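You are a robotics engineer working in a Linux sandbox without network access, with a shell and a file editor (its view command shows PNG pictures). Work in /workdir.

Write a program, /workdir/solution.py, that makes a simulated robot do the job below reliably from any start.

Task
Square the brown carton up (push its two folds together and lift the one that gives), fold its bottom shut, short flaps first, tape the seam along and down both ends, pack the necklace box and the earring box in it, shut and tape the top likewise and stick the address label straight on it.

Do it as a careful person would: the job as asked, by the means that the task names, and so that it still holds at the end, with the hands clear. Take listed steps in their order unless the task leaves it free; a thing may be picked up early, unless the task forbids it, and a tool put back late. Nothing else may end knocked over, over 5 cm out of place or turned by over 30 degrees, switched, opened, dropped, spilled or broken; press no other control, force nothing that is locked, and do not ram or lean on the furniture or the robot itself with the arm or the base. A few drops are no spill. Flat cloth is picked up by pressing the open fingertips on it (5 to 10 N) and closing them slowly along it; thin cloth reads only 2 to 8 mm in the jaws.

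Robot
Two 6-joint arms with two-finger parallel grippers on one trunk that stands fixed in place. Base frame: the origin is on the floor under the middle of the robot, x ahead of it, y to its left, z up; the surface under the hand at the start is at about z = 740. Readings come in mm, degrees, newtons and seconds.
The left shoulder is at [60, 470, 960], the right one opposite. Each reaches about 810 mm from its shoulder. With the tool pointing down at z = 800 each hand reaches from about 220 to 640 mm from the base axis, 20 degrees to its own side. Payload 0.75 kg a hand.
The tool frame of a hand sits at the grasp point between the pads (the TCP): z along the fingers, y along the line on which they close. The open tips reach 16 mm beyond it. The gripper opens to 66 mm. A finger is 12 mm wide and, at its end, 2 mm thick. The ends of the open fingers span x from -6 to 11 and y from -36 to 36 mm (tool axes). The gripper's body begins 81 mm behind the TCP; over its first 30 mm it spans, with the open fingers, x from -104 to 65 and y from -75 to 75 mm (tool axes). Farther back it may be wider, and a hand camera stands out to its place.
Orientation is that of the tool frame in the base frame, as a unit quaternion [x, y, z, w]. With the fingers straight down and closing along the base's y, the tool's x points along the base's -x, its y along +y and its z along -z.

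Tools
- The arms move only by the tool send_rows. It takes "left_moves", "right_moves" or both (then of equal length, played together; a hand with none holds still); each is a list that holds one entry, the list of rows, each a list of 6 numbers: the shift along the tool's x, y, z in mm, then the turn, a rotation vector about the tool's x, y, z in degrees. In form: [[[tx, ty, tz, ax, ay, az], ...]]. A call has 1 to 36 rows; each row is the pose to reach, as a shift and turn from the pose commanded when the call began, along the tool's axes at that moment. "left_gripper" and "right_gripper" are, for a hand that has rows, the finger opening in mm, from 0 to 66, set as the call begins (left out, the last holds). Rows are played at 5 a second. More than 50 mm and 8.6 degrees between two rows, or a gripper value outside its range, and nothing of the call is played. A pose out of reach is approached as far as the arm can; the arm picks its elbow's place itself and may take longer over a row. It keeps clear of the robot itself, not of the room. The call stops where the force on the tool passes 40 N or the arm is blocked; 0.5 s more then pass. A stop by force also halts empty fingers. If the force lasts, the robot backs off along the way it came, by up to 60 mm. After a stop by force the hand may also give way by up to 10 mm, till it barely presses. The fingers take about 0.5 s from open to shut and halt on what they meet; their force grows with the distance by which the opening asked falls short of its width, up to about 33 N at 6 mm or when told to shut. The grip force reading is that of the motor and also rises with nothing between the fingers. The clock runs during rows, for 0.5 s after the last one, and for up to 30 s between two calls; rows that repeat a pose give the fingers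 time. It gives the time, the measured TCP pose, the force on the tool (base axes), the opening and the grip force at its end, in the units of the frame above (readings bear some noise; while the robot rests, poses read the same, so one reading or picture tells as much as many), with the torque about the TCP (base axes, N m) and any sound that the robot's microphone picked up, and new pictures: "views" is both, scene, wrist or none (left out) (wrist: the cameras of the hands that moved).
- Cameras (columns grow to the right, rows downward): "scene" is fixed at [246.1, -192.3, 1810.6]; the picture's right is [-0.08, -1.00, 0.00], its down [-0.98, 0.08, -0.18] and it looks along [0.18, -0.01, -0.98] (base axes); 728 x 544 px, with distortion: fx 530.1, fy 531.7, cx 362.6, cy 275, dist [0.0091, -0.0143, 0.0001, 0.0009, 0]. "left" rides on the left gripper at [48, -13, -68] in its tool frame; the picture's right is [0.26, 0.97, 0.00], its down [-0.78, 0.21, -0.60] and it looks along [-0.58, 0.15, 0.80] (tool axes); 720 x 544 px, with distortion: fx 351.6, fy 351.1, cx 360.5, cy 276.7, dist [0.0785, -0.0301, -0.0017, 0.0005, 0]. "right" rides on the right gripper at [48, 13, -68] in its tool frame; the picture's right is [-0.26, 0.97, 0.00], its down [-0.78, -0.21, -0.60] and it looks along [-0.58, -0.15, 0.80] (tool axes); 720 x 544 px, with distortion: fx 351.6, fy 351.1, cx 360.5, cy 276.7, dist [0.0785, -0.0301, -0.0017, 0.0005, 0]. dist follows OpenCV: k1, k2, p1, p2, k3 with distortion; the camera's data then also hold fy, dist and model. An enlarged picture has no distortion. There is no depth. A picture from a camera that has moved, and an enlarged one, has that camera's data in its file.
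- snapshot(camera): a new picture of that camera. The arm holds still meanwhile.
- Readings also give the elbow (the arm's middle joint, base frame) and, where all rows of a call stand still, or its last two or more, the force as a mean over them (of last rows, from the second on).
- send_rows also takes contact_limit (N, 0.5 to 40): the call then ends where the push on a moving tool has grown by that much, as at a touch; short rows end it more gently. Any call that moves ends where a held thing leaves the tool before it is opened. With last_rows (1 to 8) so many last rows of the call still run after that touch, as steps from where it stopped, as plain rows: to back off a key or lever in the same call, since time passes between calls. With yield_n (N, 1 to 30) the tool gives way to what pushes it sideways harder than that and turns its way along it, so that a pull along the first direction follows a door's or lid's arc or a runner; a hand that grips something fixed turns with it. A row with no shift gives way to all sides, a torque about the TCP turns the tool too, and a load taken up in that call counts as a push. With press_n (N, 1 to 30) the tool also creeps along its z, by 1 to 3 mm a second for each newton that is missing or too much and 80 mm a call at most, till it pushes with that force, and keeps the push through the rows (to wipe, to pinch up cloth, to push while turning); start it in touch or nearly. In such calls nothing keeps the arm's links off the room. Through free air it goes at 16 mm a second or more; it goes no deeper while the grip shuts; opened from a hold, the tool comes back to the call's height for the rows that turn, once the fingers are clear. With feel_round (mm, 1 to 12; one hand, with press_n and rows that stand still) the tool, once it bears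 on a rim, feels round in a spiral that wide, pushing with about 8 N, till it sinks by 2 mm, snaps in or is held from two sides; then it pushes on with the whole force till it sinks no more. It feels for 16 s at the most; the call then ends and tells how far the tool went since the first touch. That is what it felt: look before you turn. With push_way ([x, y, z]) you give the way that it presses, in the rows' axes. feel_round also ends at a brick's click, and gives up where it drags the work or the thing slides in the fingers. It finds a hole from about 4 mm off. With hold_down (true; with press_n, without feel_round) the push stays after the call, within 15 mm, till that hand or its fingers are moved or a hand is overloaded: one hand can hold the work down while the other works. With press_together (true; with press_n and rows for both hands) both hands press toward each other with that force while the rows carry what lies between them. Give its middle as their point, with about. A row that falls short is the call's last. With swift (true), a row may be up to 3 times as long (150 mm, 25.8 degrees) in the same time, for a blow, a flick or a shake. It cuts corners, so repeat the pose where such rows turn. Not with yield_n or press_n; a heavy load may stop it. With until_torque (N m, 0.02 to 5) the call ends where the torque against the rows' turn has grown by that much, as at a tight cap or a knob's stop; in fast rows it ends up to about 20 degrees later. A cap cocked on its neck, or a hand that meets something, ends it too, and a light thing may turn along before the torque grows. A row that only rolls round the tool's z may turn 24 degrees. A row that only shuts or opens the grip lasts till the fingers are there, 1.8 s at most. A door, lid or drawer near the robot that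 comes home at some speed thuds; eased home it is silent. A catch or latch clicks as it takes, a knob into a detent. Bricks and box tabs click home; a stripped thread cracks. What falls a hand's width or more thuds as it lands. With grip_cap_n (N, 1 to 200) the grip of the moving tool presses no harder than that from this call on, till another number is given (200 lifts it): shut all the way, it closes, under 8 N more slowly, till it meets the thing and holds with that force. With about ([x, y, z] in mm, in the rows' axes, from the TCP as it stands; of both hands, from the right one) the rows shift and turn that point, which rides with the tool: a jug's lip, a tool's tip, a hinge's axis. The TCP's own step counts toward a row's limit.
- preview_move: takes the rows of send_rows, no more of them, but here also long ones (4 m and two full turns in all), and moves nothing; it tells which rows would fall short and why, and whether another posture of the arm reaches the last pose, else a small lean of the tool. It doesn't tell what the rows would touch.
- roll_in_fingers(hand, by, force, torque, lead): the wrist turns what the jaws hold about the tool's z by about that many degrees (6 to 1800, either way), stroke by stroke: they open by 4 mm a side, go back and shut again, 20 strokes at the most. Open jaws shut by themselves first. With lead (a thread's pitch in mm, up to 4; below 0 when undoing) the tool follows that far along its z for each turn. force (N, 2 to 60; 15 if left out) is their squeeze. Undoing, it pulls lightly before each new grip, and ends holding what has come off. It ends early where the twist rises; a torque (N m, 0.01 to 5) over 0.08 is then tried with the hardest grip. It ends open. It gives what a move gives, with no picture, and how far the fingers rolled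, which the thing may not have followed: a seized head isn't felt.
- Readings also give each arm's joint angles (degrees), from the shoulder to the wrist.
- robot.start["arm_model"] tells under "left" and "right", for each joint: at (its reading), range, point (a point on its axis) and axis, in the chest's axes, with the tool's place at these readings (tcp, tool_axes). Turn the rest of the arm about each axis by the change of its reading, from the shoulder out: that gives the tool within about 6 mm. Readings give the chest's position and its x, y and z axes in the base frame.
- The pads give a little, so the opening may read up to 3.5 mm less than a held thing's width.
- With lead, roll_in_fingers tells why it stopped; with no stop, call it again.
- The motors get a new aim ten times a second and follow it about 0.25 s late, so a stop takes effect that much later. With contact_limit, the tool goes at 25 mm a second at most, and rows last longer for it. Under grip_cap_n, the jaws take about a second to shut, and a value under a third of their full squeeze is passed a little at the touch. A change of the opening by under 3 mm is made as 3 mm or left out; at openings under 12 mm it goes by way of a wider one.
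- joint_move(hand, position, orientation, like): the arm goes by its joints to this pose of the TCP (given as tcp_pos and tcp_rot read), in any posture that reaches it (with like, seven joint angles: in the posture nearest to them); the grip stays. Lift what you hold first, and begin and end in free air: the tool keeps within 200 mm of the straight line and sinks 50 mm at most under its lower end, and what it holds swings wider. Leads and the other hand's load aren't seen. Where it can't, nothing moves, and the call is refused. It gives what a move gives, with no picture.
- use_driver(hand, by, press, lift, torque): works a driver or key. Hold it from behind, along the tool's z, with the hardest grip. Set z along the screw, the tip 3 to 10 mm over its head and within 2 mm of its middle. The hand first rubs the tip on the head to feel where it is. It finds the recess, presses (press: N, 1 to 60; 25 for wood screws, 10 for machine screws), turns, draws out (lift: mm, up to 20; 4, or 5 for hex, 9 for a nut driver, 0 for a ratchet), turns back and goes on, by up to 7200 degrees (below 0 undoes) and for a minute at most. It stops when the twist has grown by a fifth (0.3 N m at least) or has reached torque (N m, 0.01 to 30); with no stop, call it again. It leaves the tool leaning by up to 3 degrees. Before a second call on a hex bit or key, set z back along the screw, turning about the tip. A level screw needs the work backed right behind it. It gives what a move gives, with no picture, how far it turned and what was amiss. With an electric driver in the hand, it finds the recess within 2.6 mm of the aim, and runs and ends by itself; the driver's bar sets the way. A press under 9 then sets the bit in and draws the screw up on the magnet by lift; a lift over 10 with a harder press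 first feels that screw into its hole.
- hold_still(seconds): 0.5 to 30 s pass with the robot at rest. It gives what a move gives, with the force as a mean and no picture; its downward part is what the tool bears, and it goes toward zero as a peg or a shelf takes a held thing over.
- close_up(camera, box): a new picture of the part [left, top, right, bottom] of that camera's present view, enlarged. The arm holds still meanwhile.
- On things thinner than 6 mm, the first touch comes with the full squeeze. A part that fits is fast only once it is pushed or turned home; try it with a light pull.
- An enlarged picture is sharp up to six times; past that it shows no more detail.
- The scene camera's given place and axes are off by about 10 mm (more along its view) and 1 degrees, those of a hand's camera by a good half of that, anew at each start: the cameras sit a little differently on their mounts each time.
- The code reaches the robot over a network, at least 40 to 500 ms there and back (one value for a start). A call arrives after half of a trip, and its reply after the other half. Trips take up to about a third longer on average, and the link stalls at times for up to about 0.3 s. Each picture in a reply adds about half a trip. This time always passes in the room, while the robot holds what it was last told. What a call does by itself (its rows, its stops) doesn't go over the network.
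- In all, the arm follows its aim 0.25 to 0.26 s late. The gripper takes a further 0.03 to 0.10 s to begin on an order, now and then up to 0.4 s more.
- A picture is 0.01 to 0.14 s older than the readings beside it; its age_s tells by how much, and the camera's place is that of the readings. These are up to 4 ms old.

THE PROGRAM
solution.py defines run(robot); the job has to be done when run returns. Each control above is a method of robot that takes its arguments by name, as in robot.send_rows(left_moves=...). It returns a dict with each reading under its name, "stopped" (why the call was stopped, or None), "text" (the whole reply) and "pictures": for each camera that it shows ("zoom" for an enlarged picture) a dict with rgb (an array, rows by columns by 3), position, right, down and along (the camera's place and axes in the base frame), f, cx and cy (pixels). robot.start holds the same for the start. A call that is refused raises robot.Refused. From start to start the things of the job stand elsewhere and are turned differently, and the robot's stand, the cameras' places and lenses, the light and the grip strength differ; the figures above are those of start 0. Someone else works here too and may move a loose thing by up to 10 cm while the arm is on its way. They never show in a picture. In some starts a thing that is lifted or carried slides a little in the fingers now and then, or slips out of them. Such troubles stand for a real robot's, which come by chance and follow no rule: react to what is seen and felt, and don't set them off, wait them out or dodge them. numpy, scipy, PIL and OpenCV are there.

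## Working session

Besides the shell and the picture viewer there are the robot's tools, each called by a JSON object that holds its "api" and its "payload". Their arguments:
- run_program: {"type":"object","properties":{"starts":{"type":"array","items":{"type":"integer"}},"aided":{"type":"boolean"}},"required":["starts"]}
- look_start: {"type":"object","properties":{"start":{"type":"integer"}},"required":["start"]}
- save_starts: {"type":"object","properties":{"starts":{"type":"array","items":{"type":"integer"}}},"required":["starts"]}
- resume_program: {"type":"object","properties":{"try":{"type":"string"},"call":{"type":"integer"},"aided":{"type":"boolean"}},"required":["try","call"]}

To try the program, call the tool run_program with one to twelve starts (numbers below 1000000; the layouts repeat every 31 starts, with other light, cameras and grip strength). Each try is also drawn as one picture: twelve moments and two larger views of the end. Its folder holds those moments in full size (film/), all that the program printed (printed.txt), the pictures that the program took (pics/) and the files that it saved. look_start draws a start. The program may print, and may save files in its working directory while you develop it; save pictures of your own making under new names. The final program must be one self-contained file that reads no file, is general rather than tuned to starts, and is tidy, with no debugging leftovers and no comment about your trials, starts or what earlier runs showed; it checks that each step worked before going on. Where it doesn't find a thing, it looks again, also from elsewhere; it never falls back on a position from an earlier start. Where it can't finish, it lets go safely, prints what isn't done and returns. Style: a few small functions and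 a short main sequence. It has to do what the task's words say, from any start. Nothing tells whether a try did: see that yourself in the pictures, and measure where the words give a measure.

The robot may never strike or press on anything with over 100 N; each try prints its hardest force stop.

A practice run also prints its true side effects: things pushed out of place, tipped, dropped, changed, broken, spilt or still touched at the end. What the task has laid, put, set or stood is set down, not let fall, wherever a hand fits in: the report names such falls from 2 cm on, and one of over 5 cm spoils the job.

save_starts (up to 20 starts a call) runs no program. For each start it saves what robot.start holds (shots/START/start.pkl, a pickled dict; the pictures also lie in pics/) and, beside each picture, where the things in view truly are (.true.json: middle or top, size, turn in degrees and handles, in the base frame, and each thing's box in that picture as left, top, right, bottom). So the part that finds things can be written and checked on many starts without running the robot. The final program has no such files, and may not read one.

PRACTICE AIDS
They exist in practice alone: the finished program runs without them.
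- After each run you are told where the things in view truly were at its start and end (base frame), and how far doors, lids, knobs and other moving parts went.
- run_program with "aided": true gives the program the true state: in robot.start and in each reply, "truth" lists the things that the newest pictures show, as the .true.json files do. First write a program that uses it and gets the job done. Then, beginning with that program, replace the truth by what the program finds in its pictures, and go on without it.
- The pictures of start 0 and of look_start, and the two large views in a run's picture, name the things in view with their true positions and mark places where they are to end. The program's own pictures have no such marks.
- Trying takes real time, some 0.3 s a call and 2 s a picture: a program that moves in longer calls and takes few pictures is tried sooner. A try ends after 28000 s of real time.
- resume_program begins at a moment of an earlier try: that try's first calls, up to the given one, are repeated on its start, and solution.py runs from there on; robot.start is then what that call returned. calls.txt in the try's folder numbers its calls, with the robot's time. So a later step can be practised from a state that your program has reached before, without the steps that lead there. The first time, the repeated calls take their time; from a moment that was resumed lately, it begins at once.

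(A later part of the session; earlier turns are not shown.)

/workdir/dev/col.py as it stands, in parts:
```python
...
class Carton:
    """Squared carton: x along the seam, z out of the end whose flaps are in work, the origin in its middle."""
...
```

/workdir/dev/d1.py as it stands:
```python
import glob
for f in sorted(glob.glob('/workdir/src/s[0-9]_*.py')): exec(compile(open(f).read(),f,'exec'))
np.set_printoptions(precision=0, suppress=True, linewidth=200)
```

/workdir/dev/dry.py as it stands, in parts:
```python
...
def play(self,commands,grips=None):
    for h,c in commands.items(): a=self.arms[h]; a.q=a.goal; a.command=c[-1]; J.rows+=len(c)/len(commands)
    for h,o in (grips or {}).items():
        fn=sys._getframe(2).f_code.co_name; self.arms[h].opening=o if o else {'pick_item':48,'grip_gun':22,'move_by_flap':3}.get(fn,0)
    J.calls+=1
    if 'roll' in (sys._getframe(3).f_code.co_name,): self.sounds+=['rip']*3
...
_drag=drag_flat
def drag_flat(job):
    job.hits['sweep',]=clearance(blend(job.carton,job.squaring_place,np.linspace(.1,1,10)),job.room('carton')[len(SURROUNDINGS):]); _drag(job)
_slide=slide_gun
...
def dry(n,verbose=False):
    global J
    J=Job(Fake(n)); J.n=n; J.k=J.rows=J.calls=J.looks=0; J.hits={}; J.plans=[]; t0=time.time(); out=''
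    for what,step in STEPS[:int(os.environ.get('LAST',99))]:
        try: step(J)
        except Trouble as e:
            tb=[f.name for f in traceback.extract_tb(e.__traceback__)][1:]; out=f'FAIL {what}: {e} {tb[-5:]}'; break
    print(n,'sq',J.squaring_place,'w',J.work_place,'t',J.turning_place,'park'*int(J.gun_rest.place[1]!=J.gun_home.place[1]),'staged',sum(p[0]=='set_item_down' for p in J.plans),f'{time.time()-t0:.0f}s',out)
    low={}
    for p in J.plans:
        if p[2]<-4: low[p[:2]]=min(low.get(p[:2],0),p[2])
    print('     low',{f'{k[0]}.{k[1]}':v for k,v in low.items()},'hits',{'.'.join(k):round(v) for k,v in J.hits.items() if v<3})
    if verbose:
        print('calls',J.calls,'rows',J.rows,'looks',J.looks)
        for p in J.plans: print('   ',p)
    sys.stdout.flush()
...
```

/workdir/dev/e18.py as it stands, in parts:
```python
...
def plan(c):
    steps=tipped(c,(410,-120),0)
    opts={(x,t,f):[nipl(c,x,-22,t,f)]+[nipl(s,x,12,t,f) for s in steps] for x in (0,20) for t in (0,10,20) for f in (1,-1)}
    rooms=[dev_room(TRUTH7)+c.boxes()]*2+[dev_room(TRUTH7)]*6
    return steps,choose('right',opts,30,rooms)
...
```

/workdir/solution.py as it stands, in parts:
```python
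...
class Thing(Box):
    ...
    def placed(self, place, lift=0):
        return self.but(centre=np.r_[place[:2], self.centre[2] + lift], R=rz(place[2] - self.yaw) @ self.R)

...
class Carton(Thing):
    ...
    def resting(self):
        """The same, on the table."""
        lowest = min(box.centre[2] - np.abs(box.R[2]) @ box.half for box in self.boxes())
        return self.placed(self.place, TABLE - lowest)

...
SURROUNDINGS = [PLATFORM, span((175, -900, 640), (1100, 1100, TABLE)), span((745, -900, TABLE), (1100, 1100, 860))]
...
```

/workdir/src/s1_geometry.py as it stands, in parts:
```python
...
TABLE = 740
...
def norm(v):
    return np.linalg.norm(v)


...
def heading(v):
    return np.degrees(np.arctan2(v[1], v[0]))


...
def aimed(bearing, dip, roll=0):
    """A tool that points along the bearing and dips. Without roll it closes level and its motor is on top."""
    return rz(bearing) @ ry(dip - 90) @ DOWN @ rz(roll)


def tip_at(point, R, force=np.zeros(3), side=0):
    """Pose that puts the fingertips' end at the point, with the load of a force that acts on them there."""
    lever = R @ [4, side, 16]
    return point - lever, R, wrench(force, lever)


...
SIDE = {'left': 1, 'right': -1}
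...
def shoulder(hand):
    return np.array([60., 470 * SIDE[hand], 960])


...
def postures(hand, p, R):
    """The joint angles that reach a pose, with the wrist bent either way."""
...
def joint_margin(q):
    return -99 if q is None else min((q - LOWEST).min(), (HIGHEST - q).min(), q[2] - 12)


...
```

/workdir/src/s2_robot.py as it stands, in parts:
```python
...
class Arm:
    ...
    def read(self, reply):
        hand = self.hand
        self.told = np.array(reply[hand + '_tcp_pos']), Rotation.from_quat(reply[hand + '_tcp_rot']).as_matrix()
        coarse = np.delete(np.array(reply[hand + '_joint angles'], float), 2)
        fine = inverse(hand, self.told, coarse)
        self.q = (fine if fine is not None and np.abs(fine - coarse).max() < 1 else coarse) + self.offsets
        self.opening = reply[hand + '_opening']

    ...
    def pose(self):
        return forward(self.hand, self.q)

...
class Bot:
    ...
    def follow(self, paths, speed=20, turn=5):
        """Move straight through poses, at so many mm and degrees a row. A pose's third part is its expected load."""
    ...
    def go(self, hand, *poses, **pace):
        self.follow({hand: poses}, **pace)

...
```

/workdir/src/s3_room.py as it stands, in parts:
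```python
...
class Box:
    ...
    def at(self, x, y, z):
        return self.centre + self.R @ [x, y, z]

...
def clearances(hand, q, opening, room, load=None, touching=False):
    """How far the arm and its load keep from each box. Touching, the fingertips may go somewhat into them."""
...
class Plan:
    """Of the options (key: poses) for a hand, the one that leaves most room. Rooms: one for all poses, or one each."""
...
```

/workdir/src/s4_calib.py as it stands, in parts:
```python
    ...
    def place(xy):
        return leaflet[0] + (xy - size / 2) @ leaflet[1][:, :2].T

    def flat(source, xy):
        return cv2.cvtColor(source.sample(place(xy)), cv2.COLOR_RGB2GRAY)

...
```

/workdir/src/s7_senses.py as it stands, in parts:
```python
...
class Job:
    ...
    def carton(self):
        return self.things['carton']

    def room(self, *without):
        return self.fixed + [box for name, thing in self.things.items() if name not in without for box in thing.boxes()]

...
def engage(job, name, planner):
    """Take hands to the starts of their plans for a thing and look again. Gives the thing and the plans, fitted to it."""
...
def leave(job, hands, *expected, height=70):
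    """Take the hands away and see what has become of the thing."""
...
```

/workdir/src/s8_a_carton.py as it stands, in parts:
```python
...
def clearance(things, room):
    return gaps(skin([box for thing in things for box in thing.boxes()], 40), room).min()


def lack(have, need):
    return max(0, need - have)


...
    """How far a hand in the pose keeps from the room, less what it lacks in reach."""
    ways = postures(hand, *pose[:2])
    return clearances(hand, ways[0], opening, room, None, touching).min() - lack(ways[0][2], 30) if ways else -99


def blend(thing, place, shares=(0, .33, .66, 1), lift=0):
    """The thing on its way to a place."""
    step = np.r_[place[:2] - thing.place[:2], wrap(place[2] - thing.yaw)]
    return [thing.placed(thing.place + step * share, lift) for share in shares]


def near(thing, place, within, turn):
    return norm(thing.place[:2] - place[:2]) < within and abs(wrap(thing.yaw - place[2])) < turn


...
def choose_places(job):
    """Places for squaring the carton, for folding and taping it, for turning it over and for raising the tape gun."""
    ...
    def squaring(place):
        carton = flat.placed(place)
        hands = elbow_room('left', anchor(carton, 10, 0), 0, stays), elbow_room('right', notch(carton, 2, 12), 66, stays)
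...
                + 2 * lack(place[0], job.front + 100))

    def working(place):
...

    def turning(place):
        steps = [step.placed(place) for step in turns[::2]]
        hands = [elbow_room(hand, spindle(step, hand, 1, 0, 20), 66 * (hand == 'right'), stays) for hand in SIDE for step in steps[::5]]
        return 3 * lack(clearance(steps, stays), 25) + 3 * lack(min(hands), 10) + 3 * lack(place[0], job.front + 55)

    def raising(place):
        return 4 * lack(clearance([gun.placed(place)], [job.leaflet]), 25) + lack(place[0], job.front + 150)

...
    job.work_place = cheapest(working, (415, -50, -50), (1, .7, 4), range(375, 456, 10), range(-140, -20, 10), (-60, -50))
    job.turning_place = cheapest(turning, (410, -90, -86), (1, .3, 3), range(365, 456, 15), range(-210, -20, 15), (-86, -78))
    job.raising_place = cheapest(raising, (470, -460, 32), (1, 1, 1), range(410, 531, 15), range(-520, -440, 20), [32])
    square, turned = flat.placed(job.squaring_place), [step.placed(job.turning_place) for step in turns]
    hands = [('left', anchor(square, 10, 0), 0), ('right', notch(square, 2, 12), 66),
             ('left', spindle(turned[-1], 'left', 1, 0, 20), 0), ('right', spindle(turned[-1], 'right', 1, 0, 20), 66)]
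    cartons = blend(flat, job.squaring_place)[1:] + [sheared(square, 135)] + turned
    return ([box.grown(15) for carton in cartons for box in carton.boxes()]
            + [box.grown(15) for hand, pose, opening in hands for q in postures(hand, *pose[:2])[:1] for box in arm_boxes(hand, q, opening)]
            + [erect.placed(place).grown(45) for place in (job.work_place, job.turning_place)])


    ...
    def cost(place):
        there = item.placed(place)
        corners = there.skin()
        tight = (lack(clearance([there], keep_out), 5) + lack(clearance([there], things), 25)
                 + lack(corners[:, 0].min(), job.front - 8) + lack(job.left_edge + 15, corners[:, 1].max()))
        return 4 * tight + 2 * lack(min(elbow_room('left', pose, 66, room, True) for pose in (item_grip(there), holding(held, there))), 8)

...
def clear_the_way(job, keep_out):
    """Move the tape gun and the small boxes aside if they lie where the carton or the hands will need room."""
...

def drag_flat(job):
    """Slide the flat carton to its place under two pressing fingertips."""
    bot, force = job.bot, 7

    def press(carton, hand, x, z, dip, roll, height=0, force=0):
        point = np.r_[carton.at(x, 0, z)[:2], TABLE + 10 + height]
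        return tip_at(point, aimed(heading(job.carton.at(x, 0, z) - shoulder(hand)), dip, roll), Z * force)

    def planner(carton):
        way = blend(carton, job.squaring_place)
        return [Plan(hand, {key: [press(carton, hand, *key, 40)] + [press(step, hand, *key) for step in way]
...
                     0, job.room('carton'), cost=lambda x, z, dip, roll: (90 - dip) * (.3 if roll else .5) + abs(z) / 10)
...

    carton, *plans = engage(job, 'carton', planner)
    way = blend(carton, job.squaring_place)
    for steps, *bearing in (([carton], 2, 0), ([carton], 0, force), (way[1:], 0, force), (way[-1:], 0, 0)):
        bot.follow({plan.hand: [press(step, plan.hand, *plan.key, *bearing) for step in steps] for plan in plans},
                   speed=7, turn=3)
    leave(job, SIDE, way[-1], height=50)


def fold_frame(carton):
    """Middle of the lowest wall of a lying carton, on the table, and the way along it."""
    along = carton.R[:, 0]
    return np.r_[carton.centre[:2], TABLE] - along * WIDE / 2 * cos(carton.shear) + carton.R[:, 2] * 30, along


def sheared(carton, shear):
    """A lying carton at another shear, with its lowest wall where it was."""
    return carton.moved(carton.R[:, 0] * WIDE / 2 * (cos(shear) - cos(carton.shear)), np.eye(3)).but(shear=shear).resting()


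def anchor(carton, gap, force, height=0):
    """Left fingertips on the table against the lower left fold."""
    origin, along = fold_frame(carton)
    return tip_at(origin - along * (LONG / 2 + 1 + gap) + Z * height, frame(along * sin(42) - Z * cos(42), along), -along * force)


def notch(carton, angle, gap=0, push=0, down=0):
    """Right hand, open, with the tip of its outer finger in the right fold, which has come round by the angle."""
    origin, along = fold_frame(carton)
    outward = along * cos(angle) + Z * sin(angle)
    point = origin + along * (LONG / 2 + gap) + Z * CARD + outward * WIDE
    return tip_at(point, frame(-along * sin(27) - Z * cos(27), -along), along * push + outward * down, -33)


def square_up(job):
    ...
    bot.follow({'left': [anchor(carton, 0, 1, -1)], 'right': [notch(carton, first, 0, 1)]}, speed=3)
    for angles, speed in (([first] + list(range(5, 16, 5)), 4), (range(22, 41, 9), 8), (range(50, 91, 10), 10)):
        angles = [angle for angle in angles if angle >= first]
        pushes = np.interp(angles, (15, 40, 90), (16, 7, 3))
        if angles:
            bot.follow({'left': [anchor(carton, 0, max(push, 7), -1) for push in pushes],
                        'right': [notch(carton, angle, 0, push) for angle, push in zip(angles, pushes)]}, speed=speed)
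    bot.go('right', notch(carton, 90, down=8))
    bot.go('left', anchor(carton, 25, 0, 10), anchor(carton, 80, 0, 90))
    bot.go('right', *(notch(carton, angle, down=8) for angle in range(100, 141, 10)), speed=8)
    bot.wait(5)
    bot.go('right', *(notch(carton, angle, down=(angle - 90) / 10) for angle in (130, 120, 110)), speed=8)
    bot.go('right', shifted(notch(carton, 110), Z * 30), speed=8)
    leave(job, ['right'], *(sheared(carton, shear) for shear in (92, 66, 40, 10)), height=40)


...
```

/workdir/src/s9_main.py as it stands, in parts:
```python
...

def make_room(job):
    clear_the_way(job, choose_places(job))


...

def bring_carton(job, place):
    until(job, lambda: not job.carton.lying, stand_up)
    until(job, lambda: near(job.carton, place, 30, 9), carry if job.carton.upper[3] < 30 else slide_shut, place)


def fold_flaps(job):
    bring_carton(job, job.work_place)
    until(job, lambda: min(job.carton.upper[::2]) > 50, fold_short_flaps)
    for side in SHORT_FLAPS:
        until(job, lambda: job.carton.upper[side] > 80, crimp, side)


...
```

```bash
cd /workdir; cat > dev/d5.py <<'E'
exec(open('/workdir/dev/d1.py').read())
c=Carton().resting().placed((509,-227,-143)); way=blend(c,np.array([465,-250,-90]))
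for x,z in ((-50,100),(-90,100),(0,100),(-150,100)):
  for dip in (42,50):
    out=[]
    for st,h in [(c,40)]+[(w,0) for w in way]:
        pt=np.r_[st.at(x,0,z)[:2],750+h]; pose=tip_at(pt,aimed(heading(c.at(x,0,z)-shoulder('left')),dip,90)); q=postures('left',*pose[:2])
        out.append(str(q[0][2:5])+'%d'%clearances('left',q[0],0,SURROUNDINGS,None,True).min() if q else None)
    print(x,z,dip,*out)
E
python3 dev/d5.py; cat > dev/d6.py <<'E'
src=open('/workdir/dev/dry.py').read().split("if __name__")[0]; exec(src)
_c=cheapest
def cheapest(cost,*a):
    r=_c(cost,*a); print('cheapest',cost.__name__,r,cost(r)); return r
os.environ['LAST']='2'; dry(int(sys.argv[1]),True); print({n:t.place for n,t in J.things.items()})
E
python3 dev/d6.py 7
```

```text
-50 100 42 [52. -1. 19.]59 [51. -1. 15.]19 [ 56. -18.  13.]19 [ 53. -29.  16.]19 [ 42. -29.  24.]9
-50 100 50 [39. -0. 36.]66 [38. -0. 32.]26 [45. -7. 29.]26 [ 42. -13.  31.]26 [ 21. -14.  43.]24
-90 100 42 [52. -1. 19.]59 [50. -1. 16.]19 [ 62. -24.  10.]19 [ 66. -47.  12.]19 [ 61. -49.  17.]8
-90 100 50 [39. -0. 36.]66 [37. -0. 33.]26 [53. -8. 25.]26 [ 57. -18.  24.]26 [ 52. -23.  28.]24
0 100 42 [51. -1. 19.]59 [49. -1. 16.]19 [ 44. -11.  19.]19 [ 27. -14.  29.]19 None
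0 100 50 [37. -0. 37.]66 [35. -0. 33.]26 [27. -5. 38.]26 None None
-150 100 42 [49. -1. 20.]59 [48. -1. 17.]19 [ 70. -37.   7.]19 [ 79. -86.  10.]19 [ 80. -84.  16.]7
-150 100 50 [34. -0. 38.]66 [33. -0. 35.]26 [ 62. -10.  20.]26 [ 73. -29.  17.]26 [ 74. -41.  20.]24
cheapest squaring [ 465. -200.  -90.] 0
cheapest working [415. -50. -50.] 0
cheapest turning [410. -90. -86.] 4.0354029676368555
cheapest raising [ 470. -460.   32.] 0
cheapest cost [275. 210. -45.] 0
7 sq [ 465. -200.  -90.] w [415. -50. -50.] t [410. -90. -86.] park staged 0 3s FAIL make room: the left hand has no room to work ['make_room', 'clear_the_way', 'set_item_down', 'init', '__init__']
     low {} hits {}
calls 13 rows 89.0 looks 3
    ('grip_gun', 'r', 29, ())
    ('pick_item', 'l', 20, (0, 16))
{'label feeder': array([501., 226., -32.]), 'tape gun': array([ 445., -575.,    0.]), 'earring box': array([341., 282.,  21.]), 'carton': array([ 416., -135.,  -89.])}
```

```bash
cd /workdir; python3 - <<'E'
p='src/s8_a_carton.py'; s=open(p).read()
a=s.index("def elbow_room"); b=s.index("def blend")
s=s[:a]+'''def elbow_room(hand, pose, opening, room, touching=False):
    """How far a hand in the pose keeps from the room, less what it lacks in reach and in its joints' play."""
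    return max((clearances(hand, q, opening, room, None, touching).min() - lack(q[2], 30) - 3 * lack(joint_margin(q), 15)
                for q in postures(hand, *pose[:2])[:1]), default=-99)


'''+s[b:]
s=s.replace('''    def working(place):
        return 3 * lack(clearance([erect.placed(place)], stays), 45) + 3 * lack(place[0], job.front + 75)
''','''    def working(place):
        return 3 * lack(clearance([erect.placed(place)], stays), 40) + 3 * lack(place[0], job.front + 70)

    def packing(place):
        return working(place) + 4 * lack(622, norm(place[:2] - shoulder('left')[:2]))
''')
a=s.index("    job.squaring_place = cheapest("); b=s.index("    job.turning_place = cheapest")
s=s[:a]+'''    job.squaring_place = cheapest(squaring, (465, -200, -90), (.4, .1, .6), range(405, 501, 15), range(-360, -60, 10), range(-100, -59, 10))
    if near(flat, np.array([462, -220, -83]), 150, 18) and 425 < flat.place[0] < 500 and squaring(flat.place) < 10:
        job.squaring_place = flat.place
    job.bottom_place = cheapest(working, (395, -85, -50), (1, .7, 4), range(355, 446, 10), range(-145, -20, 10), (-58, -50))
    job.top_place = cheapest(packing, (395, -40, -50), (1, .7, 4), range(345, 446, 10), range(-100, 0, 10), (-58, -50))
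'''+s[b:]
s=s.replace("for place in (job.work_place, job.turning_place)])","for place in (job.bottom_place, job.top_place, job.turning_place)])")
s=s.replace('''        hands = elbow_room('left', anchor(carton, 10, 0), 0, stays), elbow_room('right', notch(carton, 2, 12), 66, stays)
        return (3 * lack(min(hands), 12) + 4 * lack(clearance([carton, sheared(carton, 135)], stays), 20)
                + 2 * lack(place[0], job.front + 100))''','''        hands = [elbow_room('left', anchor(carton, gap, 0), 0, stays) for gap in (5, 25)] + [elbow_room('right', notch(carton, 2, 12), 66, stays)]
        return (3 * lack(min(hands), 12) + 4 * lack(clearance([carton, sheared(carton, 135)], stays), 20)
                + 2 * lack(anchor(carton, 0, 0)[0][0], job.front + 30) + 2 * lack(place[0], job.front + 100)
                + 2 * lack(720, norm(carton.at(-150, 0, 100)[:2] - shoulder('left')[:2])))''')
s=s.replace("bot.go('left', anchor(carton, 25, 0, 10), anchor(carton, 80, 0, 90))","bot.go('left', anchor(carton, 15, 0, 10), anchor(carton, 25, 0, 60), anchor(carton, 80, 0, 130))")
open(p,'w').write(s)
p='src/s9_main.py'; s=open(p).read()
s=s.replace('''def fold_flaps(job):
    bring_carton(job, job.work_place)''','''def fold_flaps(job):
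    bring_carton(job, job.work_place)''')
s=s.replace("def make_room(job):\n    clear_the_way(job, choose_places(job))","def make_room(job):\n    clear_the_way(job, choose_places(job))")
s=s.replace("job.work_place","work_place(job)")
s=s.replace("def bring_carton","def work_place(job):\n    return job.top_place if job.carton.lower[0] else job.bottom_place\n\n\ndef bring_carton")
open(p,'w').write(s)
p='dev/dry.py'; s=open(p).read()
s=s.replace("'w',J.work_place","'b',J.bottom_place,'top',J.top_place")
open(p,'w').write(s)
E
cat > dev/d7.py <<'E'
src=open('/workdir/dev/dry.py').read().split("if __name__")[0]; exec(src)
_rate=Plan.rate
R=[]
def rate(self,way,rooms,load,cost):
    if way is not None:
        c=np.array([clearances(self.hand,q,self.opening,r,load,True) for q,r in zip(way,rooms)]) if len({len(r) for r in rooms})==1 else None
        if c is not None: i,j=np.unravel_index(c.argmin(),c.shape); R.append((round(c.min()-cost),round(c.min()),int(i),rooms[i][j].centre,min(map(joint_margin,way)),way[i]))
    return _rate(self,way,rooms,load,cost)
Plan.rate=rate
_i=Plan.__init__
def init2(self,*a,**k): R.clear(); _i(self,*a,**k)
Plan.__init__=init2
os.environ['LAST']=sys.argv[2]; dry(int(sys.argv[1])); print({n:t.place for n,t in J.things.items()})
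for r in sorted(R,key=lambda r:-r[0])[:4]: print(r)
E
python3 dev/d7.py 9 3; python3 dev/d7.py 7 2 | head -3;  python3 dev/d7.py 21 20
```

```text
9 sq [ 465. -260.  -90.] b [395. -85. -50.] top [395. -40. -50.] t [410. -90. -86.] park staged 0 3s FAIL square the carton: the left hand has no room to work ['engage', 'planner', 'init2', 'init', '__init__']
     low {} hits {}
{'label feeder': array([602.,  90.,  -7.]), 'tape gun': array([ 545., -675.,    0.]), 'necklace box': array([ 382.,  223., -137.]), 'carton': array([ 509., -227., -143.]), 'earring box': array([475., 180., -45.])}
7 sq [ 450. -200.  -90.] b [395. -85. -50.] top [395. -40. -50.] t [410. -90. -86.] park staged 0 5s FAIL make room: the left hand has no room to work ['clear_the_way', 'set_item_down', 'init2', 'init', '__init__']
     low {} hits {}
{'label feeder': array([501., 226., -32.]), 'tape gun': array([ 445., -575.,    0.]), 'earring box': array([341., 282.,  21.]), 'carton': array([ 416., -135.,  -89.])}
21 sq [ 450. -290.  -60.] b [ 385. -125.  -50.] top [365. -60. -50.] t [ 410. -210.  -86.] park staged 0 133s 
     low {'init2.l': -19} hits {'square_up.l.fixed': -8, 'stick_label.l.carton': -2}
{'label feeder': array([522., -11., -13.]), 'carton': array([365., -60., -50.]), 'tape gun': array([ 546., -567.,    4.])}
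```

```bash
cd /workdir; grep -n "42), (0, 90\|-150, -90, -50" src/s8_a_carton.py | cut -c1-80; cat > dev/d8.py <<'E'
src=open('/workdir/dev/dry.py').read().split("if __name__")[0]; exec(src)
_i=Plan.__init__
def init2(self,hand,options,*a,**k):
    try: _i(self,hand,options,*a,**k)
    except NoWay:
        for key,poses in options.items():
            if len(options)<4 or key[:3]==(-50,100,50): print(key,[(p[0],postures(hand,*p[:2])[:1]) for p in poses])
        raise
Plan.__init__=init2
os.environ['LAST']=sys.argv[2]; dry(int(sys.argv[1]))
E
python3 dev/d8.py 9 3 | sed 's/array//g' | cut -c1-420; python3 dev/d8.py 7 2 | sed 's/array//g'| head -1
```

```text
192:                            for key in itertools.product(xs, (-30, 30, -100,
194:                for hand, xs in (('left', (-150, -90, -50)), ('right', (150,
(-50, 100, 50, 0) [(([ 485., -111.,  805.]), [([54., 67., 36.,  0., 37.,  0.])]), (([ 485., -111.,  765.]), [([54., 71., 35.,  0., 34.,  0.])]), (([ 438., -133.,  765.]), [([59., 68., 41., -6., 31.,  9.])]), (([ 396., -165.,  765.]), [([ 64.,  71.,  35., -11.,  35.,  17.])]), (([ 361., -204.,  765.]), [])]
(-50, 100, 50, 90) [(([ 480., -111.,  802.]), [([ 54.,  66.,  39.,  -0.,  36., -89.])]), (([ 480., -111.,  762.]), [([ 54.,  70.,  37.,  -0.,  32., -89.])]), (([ 433., -133.,  762.]), [([ 59.,  67.,  43.,  -7.,  30., -80.])]), (([ 391., -164.,  762.]), [([ 64.,  70.,  37., -12.,  34., -72.])]), (([ 356., -204.,  762.]), [])]
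(-50, 100, 50, -90) [(([ 486., -107.,  802.]), [([53., 66., 39.,  0., 36., 89.])]), (([ 486., -107.,  762.]), [([53., 70., 37.,  0., 32., 89.])]), (([ 439., -129.,  762.]), [([58., 67., 43., -6., 30., 99.])]), (([ 398., -160.,  762.]), [([ 64.,  70.,  38., -11.,  33., 107.])]), (([ 362., -199.,  762.]), [])]
9 sq [ 465. -260.  -90.] b [395. -85. -50.] top [395. -40. -50.] t [410. -90. -86.] park staged 0 3s FAIL square the carton: the left hand has no room to work ['engage', 'planner', 'init2', 'init', '__init__']
     low {} hits {}
() [(([272., 213., 839.]), [([ 52.,   4., 135.,  -4.,  26.,  10.])]), (([272., 213., 789.]), [([ 52.,  13., 136.,  -7.,  15.,  13.])]), (([272., 213., 769.]), [([ 52.,  17., 137., -10.,  11.,  16.])])]
```

```bash
cd /workdir; python3 - <<'E'
p='src/s8_a_carton.py'; s=open(p).read()
s=s.replace("- lack(q[2], 30) - 3 * lack(joint_margin(q), 15)\n","- lack(q[2], 30)\n                - 3 * lack(min(joint_margin(q), q[4] - 10), 12)")
s=s.replace("3 * lack(min(joint_margin(q), q[4] - 10), 12)                for q","3 * lack(min(joint_margin(q), q[4] - 10), 12) for q")
a=s.index("def drag_flat"); b=s.index("def fold_frame")
s=s[:a]+'''def drag_flat(job, share=1):
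    """Slide the flat carton to its place under two pressing fingertips, or as far as they reach."""
    bot, force = job.bot, 7

    def press(carton, hand, x, z, dip, roll, height=0, force=0):
        point = np.r_[carton.at(x, 0, z)[:2], TABLE + 10 + height]
        return tip_at(point, aimed(heading(job.carton.at(x, 0, z) - shoulder(hand)), dip, roll), Z * force)

    def way(carton):
        return blend(carton, job.squaring_place, np.linspace(0, share, 4))

    def planner(carton):
        return [Plan(hand, {key: [press(carton, hand, *key, 40)] + [press(step, hand, *key) for step in way(carton)]
                            for key in itertools.product(xs, (-30, 30, -100, 100), (90, 75, 60, 50, 42), (0, 90, -90))},
                     0, job.room('carton'), cost=lambda x, z, dip, roll: (90 - dip) * (.3 if roll else .5) + abs(z) / 10)
                for hand, xs in (('left', (-150, -90, -50)), ('right', (150, 110)))]

    try:
        carton, *plans = engage(job, 'carton', planner)
    except NoWay:
        if share < .4:
            raise
        return drag_flat(job, share * .55)
    steps = way(carton)
    for part, *bearing in ((steps[:1], 2, 0), (steps[:1], 0, force), (steps[1:], 0, force), (steps[-1:], 0, 0)):
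        bot.follow({plan.hand: [press(step, plan.hand, *plan.key, *bearing) for step in part] for plan in plans},
                   speed=7, turn=3)
    return leave(job, SIDE, steps[-1], height=50)


'''+s[b:]
open(p,'w').write(s)
p='dev/dry.py'; s=open(p).read()
s=s.replace("def drag_flat(job):","def drag_flat(job,*a):").replace("_drag(job)","_drag(job,*a)")
open(p,'w').write(s)
E
sed -n 11,17p src/s8_a_carton.py; (OMP_NUM_THREADS=1 nohup python3 dev/dry.py 9 7 5 11 21 8 0 2 4 6 10 12 13 14 16 17 19 22 24 26 27 28 29 30 > out/dry2.txt 2>&1 &); sleep 200; cut -c1-260 out/dry2.txt
```

```text
def elbow_room(hand, pose, opening, room, touching=False):
    """How far a hand in the pose keeps from the room, less what it lacks in reach and in its joints' play."""
    return max((clearances(hand, q, opening, room, None, touching).min() - lack(q[2], 30)
                - 3 * lack(min(joint_margin(q), q[4] - 10), 12) for q in postures(hand, *pose[:2])[:1]), default=-99)


def blend(thing, place, shares=(0, .33, .66, 1), lift=0):
9 sq [ 465. -250.  -90.] b [395. -85. -50.] top [395. -40. -50.] t [410. -90. -86.] park staged 1 76s 
     low {'drag_flat.l': -22} hits {'stick_label.l.carton': -1}
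7 sq [ 465. -200.  -90.] b [395. -85. -50.] top [395. -40. -50.] t [410. -90. -86.] park staged 1 92s 
     low {'stick_label.l': -7} hits {'stick_label.l.fixed': -1}
5 sq [ 465. -270.  -80.] b [395. -85. -50.] top [395. -50. -50.] t [ 410. -210.  -86.] park staged 1 56s 
     low {} hits {'stick_label.l.fixed': 2}
11 sq [ 480. -129.  -85.] b [415. -85. -50.] top [415. -40. -50.] t [410. -90. -86.] park staged 1 47s 
     low {} hits {}
8 sq [ 465. -280.  -80.] b [395. -85. -50.] top [375. -40. -50.] t [410. -90. -86.] park staged 2 44s 
     low {'clasp.l': -9} hits {'clasp.l.label ': -5, 'stick_label.l.fixed': 1}
21 sq [ 450. -290.  -60.] b [ 385. -125.  -50.] top [365. -60. -50.] t [ 410. -210.  -86.] park staged 1 56s 
     low {'drag_flat.l': -11, 'square_up.l': -19} hits {'square_up.l.fixed': -8, 'stick_label.l.carton': -2}
2 sq [ 450. -171.  -68.] b [395. -85. -50.] top [395. -40. -50.] t [410. -90. -86.] park staged 2 3s FAIL square the carton: the left hand has no room to work ['square_up', 'engage', 'planner', 'init', '__init__']
     low {} hits {}
```

```bash
cd /workdir; python3 - <<'E'
p='src/s8_a_carton.py'; s=open(p).read()
s=s.replace("[elbow_room('left', anchor(carton, gap, 0), 0, stays) for gap in (5, 25)]","[elbow_room('left', anchor(carton, 18, 0, up), 0, stays) for up in (0, 50)]")
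s=s.replace("near(flat, np.array([462, -220, -83]), 150, 18)","near(flat, np.array([462, -220, -88]), 150, 13)")
open(p,'w').write(s)
E
./mkr; sleep 240; cut -c1-260 out/dry2.txt | tail -n +15; (nohup sh -c 'for i in $(seq 1 60); do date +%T; ps -eo pid,pcpu,rss,time,args --sort=-pcpu | head -6 | cut -c1-120; sleep 60; done' > out/ps.txt 2>&1 &)
```

```text
4 sq [ 450. -200.  -90.] b [395. -85. -50.] top [395. -40. -50.] t [410. -90. -86.] park staged 1 41s 
     low {} hits {}
0 sq [ 465. -280.  -90.] b [395. -85. -50.] top [395. -40. -50.] t [410. -90. -86.] park staged 2 89s FAIL stick the label on: the left arm has no free way ['stick_label', 'engage', 'travel', 'route']
     low {'drag_flat.l': -22} hits {}
6 sq [ 465. -200.  -90.] b [395. -85. -50.] top [395. -40. -50.] t [410. -90. -86.] park staged 1 44s 
     low {} hits {}
10 sq [439. -87. -81.] b [395. -85. -50.] top [395. -40. -50.] t [410. -90. -86.] park staged 1 45s 
     low {} hits {'stick_label.l.fixed': 2}
12 sq [ 465. -250.  -90.] b [395. -85. -50.] top [395. -40. -50.] t [410. -90. -86.] park staged 1 45s 
     low {} hits {}
14 sq [ 465. -200.  -90.] b [395. -85. -50.] top [395. -40. -50.] t [410. -90. -86.] park staged 1 40s 
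     low {} hits {}
16 sq [ 435. -148.  -67.] b [395. -85. -50.] top [395. -40. -50.] t [410. -90. -86.] park staged 1 1s FAIL square the carton: the left hand has no room to work ['square_up', 'engage', 'planner', 'init', '__init__']
     low {} hits {}
13 sq [ 431. -233.  -87.] b [395. -85. -50.] top [395. -40. -50.] t [410. -90. -86.]  staged 2 48s 
     low {'pick_item.l': -7} hits {'pick_item.l.label ': 2}
17 sq [ 465. -190.  -90.] b [395. -85. -50.] top [395. -40. -50.] t [410. -90. -86.] park staged 2 42s 
     low {} hits {}
19 sq [ 430. -177.  -84.] b [395. -85. -50.] top [395. -40. -50.] t [410. -90. -86.] park staged 2 43s 
     low {} hits {}
22 sq [ 465. -200.  -90.] b [395. -85. -50.] top [395. -40. -50.] t [410. -90. -86.] park staged 1 41s FAIL stick the label on: the left hand has no room to work ['stick_label', 'engage', 'planner', 'init', '__init__']
     low {} hits {}
24 sq [434. -80. -68.] b [395. -85. -50.] top [395. -40. -50.] t [410. -90. -86.] park staged 0 40s 
     low {'square_up.l': -7, 'move_by_flap.r': -5} hits {'square_up.l.fixed': 0}
```

{"api": "run_program", "payload": {"starts": [7,5,0,13], "aided": true}}

```text
start 7: the program ran to its end; ended at 555 s after 220 calls; force stops 0; side effects: carton left is still touched; carton left bottom is still touched; picture: runs/089_start7/film.png
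truly, at the start (base frame, mm): brown carton middle [415.0, -60.0, 742.0], turned -89.0 degrees; necklace box middle [366.0, 119.0, 755.0], turned -120.0 degrees; brown carton inside top [371.0, -61.0, 818.0], turned -89.0 degrees; earring box middle [341.0, 282.0, 757.0], turned -69.0 degrees; address label middle [501.0, 226.0, 815.0], turned -122.0 degrees; label feeder middle [533.0, 206.0, 777.0], turned -122.0 degrees; brown carton left bottom flap middle [330.0, -32.0, 748.0], turned to 0.0 degrees (shut 90.0, open 0.0); brown carton front bottom flap middle [327.0, -62.0, 742.0], turned to 0.0 degrees (shut 90.0, open 0.0); brown carton left wall middle [415.0, -30.0, 748.0], turned to 2.0 degrees (shut 90.0, open 0.0); brown carton back bottom flap middle [330.0, -212.0, 751.0], turned to 0.0 degrees (shut 90.0, open 0.0); brown carton back wall middle [419.0, -210.0, 751.0], turned to 178.0 degrees (shut 90.0, open 0.0); brown carton left top flap middle [500.0, -28.0, 748.0], turned to 0.0 degrees (shut 90.0, open 0.0); brown carton front top flap middle [504.0, -58.0, 742.0], turned to 0.0 degrees (shut 90.0, open 0.0); brown carton back top flap middle [508.0, -208.0, 751.0], turned to 0.0 degrees (shut 90.0, open 0.0); duster middle [336.0, 502.0, 760.0], its own corners [[322.0, 521.0, 741.0], [285.0, 430.0, 746.0], [390.0, 440.0, 741.0], [392.0, 612.0, 741.0]], 18% lying open
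truly, at the end (base frame, mm): brown carton middle [382.0, -127.0, 867.0], turned -47.0 degrees; necklace box middle [632.0, 299.0, 755.0], turned -135.0 degrees; brown carton inside top [438.0, -75.0, 911.0], turned -47.0 degrees; earring box middle [341.0, 282.0, 757.0], turned -69.0 degrees; address label middle [501.0, 226.0, 815.0], turned -122.0 degrees; brown carton left bottom flap middle [377.0, -10.0, 878.0], turned to 157.8 degrees (shut 90.0, open 0.0); brown carton left wall middle [368.0, 1.0, 867.0], turned to 87.4 degrees (shut 90.0, open 0.0); brown carton back wall middle [499.0, -28.0, 867.0], turned to 92.6 degrees (shut 90.0, open 0.0); brown carton back bottom flap middle [498.0, -28.0, 955.0], turned to 0.8 degrees (shut 90.0, open 0.0); brown carton left top flap middle [368.0, 1.0, 782.0], turned to -0.0 degrees (shut 90.0, open 0.0); brown carton front bottom flap middle [382.0, -127.0, 955.0], turned to 0.9 degrees (shut 90.0, open 0.0); brown carton back top flap middle [498.0, -28.0, 778.0], turned to 1.2 degrees (shut 90.0, open 0.0); brown carton right bottom flap middle [488.0, -127.0, 912.0], turned to 91.8 degrees (shut 90.0, open 0.0); brown carton front top flap middle [382.0, -127.0, 778.0], turned to 0.6 degrees (shut 90.0, open 0.0); brown carton right wall middle [513.0, -156.0, 866.0], turned to 87.4 degrees (shut 90.0, open 0.0); brown carton right top flap middle [513.0, -156.0, 782.0], turned to -0.0 degrees (shut 90.0, open 0.0)
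truly, parts that move: brown carton left bottom flap turns from 90 (shut) to 0 (open) degrees: 0 at the start, 0 to 157.8 on the way, 157.8 at the end; brown carton front bottom flap turns from 90 (shut) to 0 (open) degrees: 0 at the start, -2.2 to 2.3 on the way, 0.9 at the end; brown carton left wall turns from 90 (shut) to 0 (open) degrees: 2 at the start, 2 to 135 on the way, 87.4 at the end; brown carton back bottom flap turns from 90 (shut) to 0 (open) degrees: 0 at the start, -2.8 to 0.9 on the way, 0.8 at the end; brown carton back wall turns from 90 (shut) to 0 (open) degrees: 178 at the start, 45 to 178 on the way, 92.6 at the end; brown carton left top flap turns from 90 (shut) to 0 (open) degrees: 0 at the start, 0 to 0 on the way, -0 at the end; brown carton front top flap turns from 90 (shut) to 0 (open) degrees: 0 at the start, -1.8 to 2 on the way, 0.6 at the end; brown carton back top flap turns from 90 (shut) to 0 (open) degrees: 0 at the start, 0 to 4 on the way, 1.2 at the end
  STOP 552s call 215 stopped in row 2 (right hand): the held thing left the tool; the commanded pose is now the
FAILED 3 fold the bottom Dropped('stopped in row 2 (right hand): the held thing left the tool') ['fold_flaps:1977', 'until:1941', 'crimp:1658', 'grip:322', 'play:286']
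calls 220 robot s 554 real s 1411 cpu 134

start 5: the program ran to its end; ended at 536 s after 211 calls; force stops 0; side effects: carton left is still touched; carton left bottom is still touched; picture: runs/089_start5/film.png
truly, at the start (base frame, mm): brown carton middle [398.0, -178.0, 742.0], turned -6.0 degrees; necklace box middle [366.0, 75.0, 755.0], turned -66.0 degrees; brown carton inside top [394.0, -222.0, 818.0], turned -6.0 degrees; earring box middle [459.0, 254.0, 757.0], turned 141.0 degrees; address label middle [482.0, 121.0, 815.0], turned -94.0 degrees; brown carton left wall middle [368.0, -175.0, 748.0], turned to 2.0 degrees (shut 90.0, open 0.0); brown carton left bottom flap middle [360.0, -259.0, 748.0], turned to 0.0 degrees (shut 90.0, open 0.0); brown carton left top flap middle [377.0, -90.0, 748.0], turned to 0.0 degrees (shut 90.0, open 0.0); brown carton front bottom flap middle [389.0, -266.0, 742.0], turned to 0.0 degrees (shut 90.0, open 0.0); brown carton front top flap middle [408.0, -89.0, 742.0], turned to 0.0 degrees (shut 90.0, open 0.0); label feeder middle [520.0, 118.0, 777.0], turned -94.0 degrees; brown carton back wall middle [547.0, -193.0, 751.0], turned to 178.0 degrees (shut 90.0, open 0.0); brown carton back bottom flap middle [538.0, -282.0, 751.0], turned to 0.0 degrees (shut 90.0, open 0.0); brown carton back top flap middle [557.0, -105.0, 751.0], turned to 0.0 degrees (shut 90.0, open 0.0); duster middle [386.0, 452.0, 760.0], its own corners [[372.0, 471.0, 741.0], [335.0, 380.0, 746.0], [440.0, 390.0, 741.0], [442.0, 562.0, 741.0]], 18% lying open
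truly, at the end (base frame, mm): brown carton middle [331.0, -141.0, 867.0], turned -50.0 degrees; necklace box middle [341.0, 254.0, 755.0], turned 178.0 degrees; earring box middle [459.0, 254.0, 757.0], turned 141.0 degrees; address label middle [482.0, 121.0, 815.0], turned -94.0 degrees; brown carton left bottom flap middle [333.0, -23.0, 878.0], turned to 157.6 degrees (shut 90.0, open 0.0); brown carton left wall middle [324.0, -12.0, 867.0], turned to 87.4 degrees (shut 90.0, open 0.0); brown carton back wall middle [453.0, -47.0, 867.0], turned to 92.6 degrees (shut 90.0, open 0.0); brown carton left top flap middle [324.0, -12.0, 782.0], turned to -0.0 degrees (shut 90.0, open 0.0); brown carton back bottom flap middle [453.0, -47.0, 956.0], turned to 0.6 degrees (shut 90.0, open 0.0); brown carton front bottom flap middle [331.0, -141.0, 956.0], turned to -0.4 degrees (shut 90.0, open 0.0); brown carton right bottom flap middle [438.0, -145.0, 910.0], turned to 95.5 degrees (shut 90.0, open 0.0); brown carton back top flap middle [453.0, -47.0, 778.0], turned to 1.0 degrees (shut 90.0, open 0.0); brown carton front top flap middle [332.0, -140.0, 778.0], turned to 0.7 degrees (shut 90.0, open 0.0); brown carton right wall middle [461.0, -175.0, 866.0], turned to 87.4 degrees (shut 90.0, open 0.0); brown carton right top flap middle [461.0, -175.0, 782.0], turned to 0.0 degrees (shut 90.0, open 0.0); label feeder middle [520.0, 118.0, 777.0], turned -94.0 degrees
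truly, parts that move: brown carton left wall turns from 90 (shut) to 0 (open) degrees: 2 at the start, 2 to 135 on the way, 87.4 at the end; brown carton left bottom flap turns from 90 (shut) to 0 (open) degrees: 0 at the start, 0 to 157.6 on the way, 157.6 at the end; brown carton left top flap turns from 90 (shut) to 0 (open) degrees: 0 at the start, 0 to 0 on the way, -0 at the end; brown carton front bottom flap turns from 90 (shut) to 0 (open) degrees: 0 at the start, -2.3 to 0.4 on the way, -0.4 at the end; brown carton front top flap turns from 90 (shut) to 0 (open) degrees: 0 at the start, 0 to 1.4 on the way, 0.7 at the end; brown carton back wall turns from 90 (shut) to 0 (open) degrees: 178 at the start, 45 to 178 on the way, 92.6 at the end; brown carton back bottom flap turns from 90 (shut) to 0 (open) degrees: 0 at the start, -3.9 to 0.6 on the way, 0.6 at the end; brown carton back top flap turns from 90 (shut) to 0 (open) degrees: 0 at the start, -0.1 to 1.6 on the way, 1 at the end
  STOP 532s call 206 stopped in row 1 (right hand): the held thing left the tool; the commanded pose is now the
FAILED 3 fold the bottom Dropped('stopped in row 1 (right hand): the held thing left the tool') ['fold_flaps:1977', 'until:1941', 'crimp:1658', 'grip:322', 'play:286']
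calls 211 robot s 534 real s 1360 cpu 124

start 0: the program ran to its end; ended at 534 s after 225 calls; force stops 0; side effects: carton right is still touched; carton right bottom is still touched; picture: runs/089_start0/film.png
truly, at the start (base frame, mm): brown carton middle [374.0, -156.0, 742.0], turned -81.0 degrees; necklace box middle [393.0, 24.0, 755.0], turned 120.0 degrees; brown carton inside top [330.0, -163.0, 818.0], turned -81.0 degrees; earring box middle [369.0, 173.0, 757.0], turned 145.0 degrees; address label middle [564.0, 72.0, 815.0], turned -60.0 degrees; brown carton left bottom flap middle [285.0, -140.0, 748.0], turned to 0.0 degrees (shut 90.0, open 0.0); brown carton left wall middle [369.0, -126.0, 748.0], turned to 2.0 degrees (shut 90.0, open 0.0); brown carton front bottom flap middle [286.0, -170.0, 742.0], turned to 0.0 degrees (shut 90.0, open 0.0); brown carton left top flap middle [453.0, -113.0, 748.0], turned to 0.0 degrees (shut 90.0, open 0.0); brown carton front top flap middle [461.0, -142.0, 742.0], turned to 0.0 degrees (shut 90.0, open 0.0); brown carton back bottom flap middle [310.0, -318.0, 751.0], turned to 0.0 degrees (shut 90.0, open 0.0); brown carton back wall middle [398.0, -304.0, 751.0], turned to 178.0 degrees (shut 90.0, open 0.0); brown carton back top flap middle [485.0, -290.0, 751.0], turned to 0.0 degrees (shut 90.0, open 0.0); label feeder middle [597.0, 91.0, 777.0], turned -60.0 degrees; duster middle [386.0, 402.0, 760.0], its own corners [[372.0, 421.0, 741.0], [335.0, 330.0, 746.0], [440.0, 340.0, 741.0], [442.0, 512.0, 741.0]], 18% lying open
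truly, at the end (base frame, mm): brown carton middle [337.0, -136.0, 866.0], turned -47.0 degrees; necklace box middle [457.0, 200.0, 755.0], turned 46.0 degrees; brown carton inside top [393.0, -84.0, 911.0], turned -47.0 degrees; earring box middle [336.0, 214.0, 757.0], turned 90.0 degrees; address label middle [564.0, 72.0, 815.0], turned -60.0 degrees; brown carton right bottom flap middle [458.0, -154.0, 877.0], turned to 159.5 degrees (shut 90.0, open 0.0); brown carton right wall middle [467.0, -164.0, 866.0], turned to 88.2 degrees (shut 90.0, open 0.0); brown carton back wall middle [452.0, -35.0, 866.0], turned to 91.8 degrees (shut 90.0, open 0.0); brown carton back bottom flap middle [452.0, -36.0, 955.0], turned to 1.1 degrees (shut 90.0, open 0.0); brown carton front bottom flap middle [337.0, -136.0, 955.0], turned to 0.0 degrees (shut 90.0, open 0.0); brown carton back top flap middle [452.0, -36.0, 778.0], turned to 1.1 degrees (shut 90.0, open 0.0); brown carton left bottom flap middle [344.0, -33.0, 932.0], turned to 61.0 degrees (shut 90.0, open 0.0); brown carton front top flap middle [337.0, -136.0, 778.0], turned to 0.5 degrees (shut 90.0, open 0.0); brown carton left wall middle [322.0, -7.0, 866.0], turned to 88.2 degrees (shut 90.0, open 0.0); brown carton left top flap middle [322.0, -7.0, 782.0], turned to 0.0 degrees (shut 90.0, open 0.0); label feeder middle [597.0, 91.0, 777.0], turned -60.0 degrees
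truly, parts that move: brown carton left bottom flap turns from 90 (shut) to 0 (open) degrees: 0 at the start, 0 to 118.7 on the way, 61 at the end; brown carton left wall turns from 90 (shut) to 0 (open) degrees: 2 at the start, 2 to 135 on the way, 88.2 at the end; brown carton front bottom flap turns from 90 (shut) to 0 (open) degrees: 0 at the start, -2.2 to 1.1 on the way, 0 at the end; brown carton left top flap turns from 90 (shut) to 0 (open) degrees: 0 at the start, 0 to 0 on the way, 0 at the end; brown carton front top flap turns from 90 (shut) to 0 (open) degrees: 0 at the start, 0 to 1.4 on the way, 0.5 at the end; brown carton back bottom flap turns from 90 (shut) to 0 (open) degrees: 0 at the start, -4.3 to 1.1 on the way, 1.1 at the end; brown carton back wall turns from 90 (shut) to 0 (open) degrees: 178 at the start, 45 to 178 on the way, 91.8 at the end; brown carton back top flap turns from 90 (shut) to 0 (open) degrees: 0 at the start, 0 to 1.4 on the way, 1.1 at the end
  STOP 530s call 220 stopped in row 2 (right hand): the held thing left the tool; the commanded pose is now the
FAILED 3 fold the bottom Dropped('stopped in row 2 (right hand): the held thing left the tool') ['fold_flaps:1977', 'until:1941', 'crimp:1658', 'grip:322', 'play:286']
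calls 225 robot s 532 real s 1447 cpu 131

start 13: the program ran to its end; ended at 597 s after 258 calls; force stops 0; side effects: tape gun is still touched; picture: runs/089_start13/film.png
truly, at the start (base frame, mm): brown carton middle [427.0, -158.0, 742.0], turned -87.0 degrees; necklace box middle [468.0, 36.0, 755.0], turned 142.0 degrees; brown carton inside top [382.0, -160.0, 818.0], turned -87.0 degrees; earring box middle [361.0, 168.0, 757.0], turned 55.0 degrees; address label middle [573.0, 146.0, 815.0], turned -88.0 degrees; brown carton left bottom flap middle [340.0, -132.0, 748.0], turned to 0.0 degrees (shut 90.0, open 0.0); brown carton front bottom flap middle [338.0, -163.0, 742.0], turned to 0.0 degrees (shut 90.0, open 0.0); brown carton left wall middle [425.0, -128.0, 748.0], turned to 2.0 degrees (shut 90.0, open 0.0); label feeder middle [611.0, 147.0, 777.0], turned -88.0 degrees; brown carton back bottom flap middle [345.0, -312.0, 751.0], turned to 0.0 degrees (shut 90.0, open 0.0); brown carton back wall middle [434.0, -308.0, 751.0], turned to 178.0 degrees (shut 90.0, open 0.0); brown carton left top flap middle [510.0, -124.0, 748.0], turned to 0.0 degrees (shut 90.0, open 0.0); duster middle [436.0, 402.0, 760.0], its own corners [[422.0, 421.0, 741.0], [385.0, 330.0, 746.0], [490.0, 340.0, 741.0], [492.0, 512.0, 741.0]], 18% lying open; brown carton front top flap middle [515.0, -154.0, 742.0], turned to 0.0 degrees (shut 90.0, open 0.0); brown carton back top flap middle [523.0, -304.0, 751.0], turned to 0.0 degrees (shut 90.0, open 0.0)
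truly, at the end (base frame, mm): brown carton middle [336.0, -142.0, 866.0], turned -46.0 degrees; necklace box middle [315.0, 190.0, 755.0], turned 179.0 degrees; brown carton inside top [391.0, -89.0, 911.0], turned -46.0 degrees; earring box middle [418.0, 208.0, 757.0], turned 89.0 degrees; address label middle [573.0, 146.0, 815.0], turned -88.0 degrees; brown carton back bottom flap middle [422.0, -66.0, 917.0], turned to 90.5 degrees (shut 90.0, open 0.0); brown carton front bottom flap middle [364.0, -116.0, 917.0], turned to 90.5 degrees (shut 90.0, open 0.0); brown carton left bottom flap middle [345.0, -42.0, 909.0], turned to 96.5 degrees (shut 90.0, open 0.0); brown carton right bottom flap middle [441.0, -140.0, 909.0], turned to 96.3 degrees (shut 90.0, open 0.0); brown carton back wall middle [450.0, -40.0, 866.0], turned to 91.7 degrees (shut 90.0, open 0.0); red tape gun middle [332.0, -325.0, 1119.0], turned 125.0 degrees; brown carton left wall middle [319.0, -14.0, 866.0], turned to 88.3 degrees (shut 90.0, open 0.0); brown carton right wall middle [467.0, -168.0, 866.0], turned to 88.3 degrees (shut 90.0, open 0.0); brown carton right top flap middle [467.0, -168.0, 782.0], turned to 0.0 degrees (shut 90.0, open 0.0); label feeder middle [611.0, 147.0, 777.0], turned -88.0 degrees; carton leaflet middle [837.0, -119.0, 873.0], turned -87.0 degrees
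truly, parts that move: brown carton left bottom flap turns from 90 (shut) to 0 (open) degrees: 0 at the start, 0 to 157.2 on the way, 96.5 at the end; brown carton front bottom flap turns from 90 (shut) to 0 (open) degrees: 0 at the start, -2.2 to 90.6 on the way, 90.5 at the end; brown carton left wall turns from 90 (shut) to 0 (open) degrees: 2 at the start, 2 to 135 on the way, 88.3 at the end; brown carton back bottom flap turns from 90 (shut) to 0 (open) degrees: 0 at the start, -3.6 to 90.5 on the way, 90.5 at the end; brown carton back wall turns from 90 (shut) to 0 (open) degrees: 178 at the start, 45 to 178 on the way, 91.7 at the end; brown carton left top flap turns from 90 (shut) to 0 (open) degrees: 0 at the start, 0 to 0 on the way, 0 at the end; brown carton front top flap turns from 90 (shut) to 0 (open) degrees: 0 at the start, 0 to 6.3 on the way, 1.1 at the end; brown carton back top flap turns from 90 (shut) to 0 (open) degrees: 0 at the start, -1.6 to 1.5 on the way, 1.5 at the end
FAILED 5 tape the near half of the bottom Lost('the carton is not seen') ['tape_near_half:1858', 'engage:1227', '_logged_measure:2091', 'measure:1176']
calls 258 robot s 592 real s 1587 cpu 141
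```

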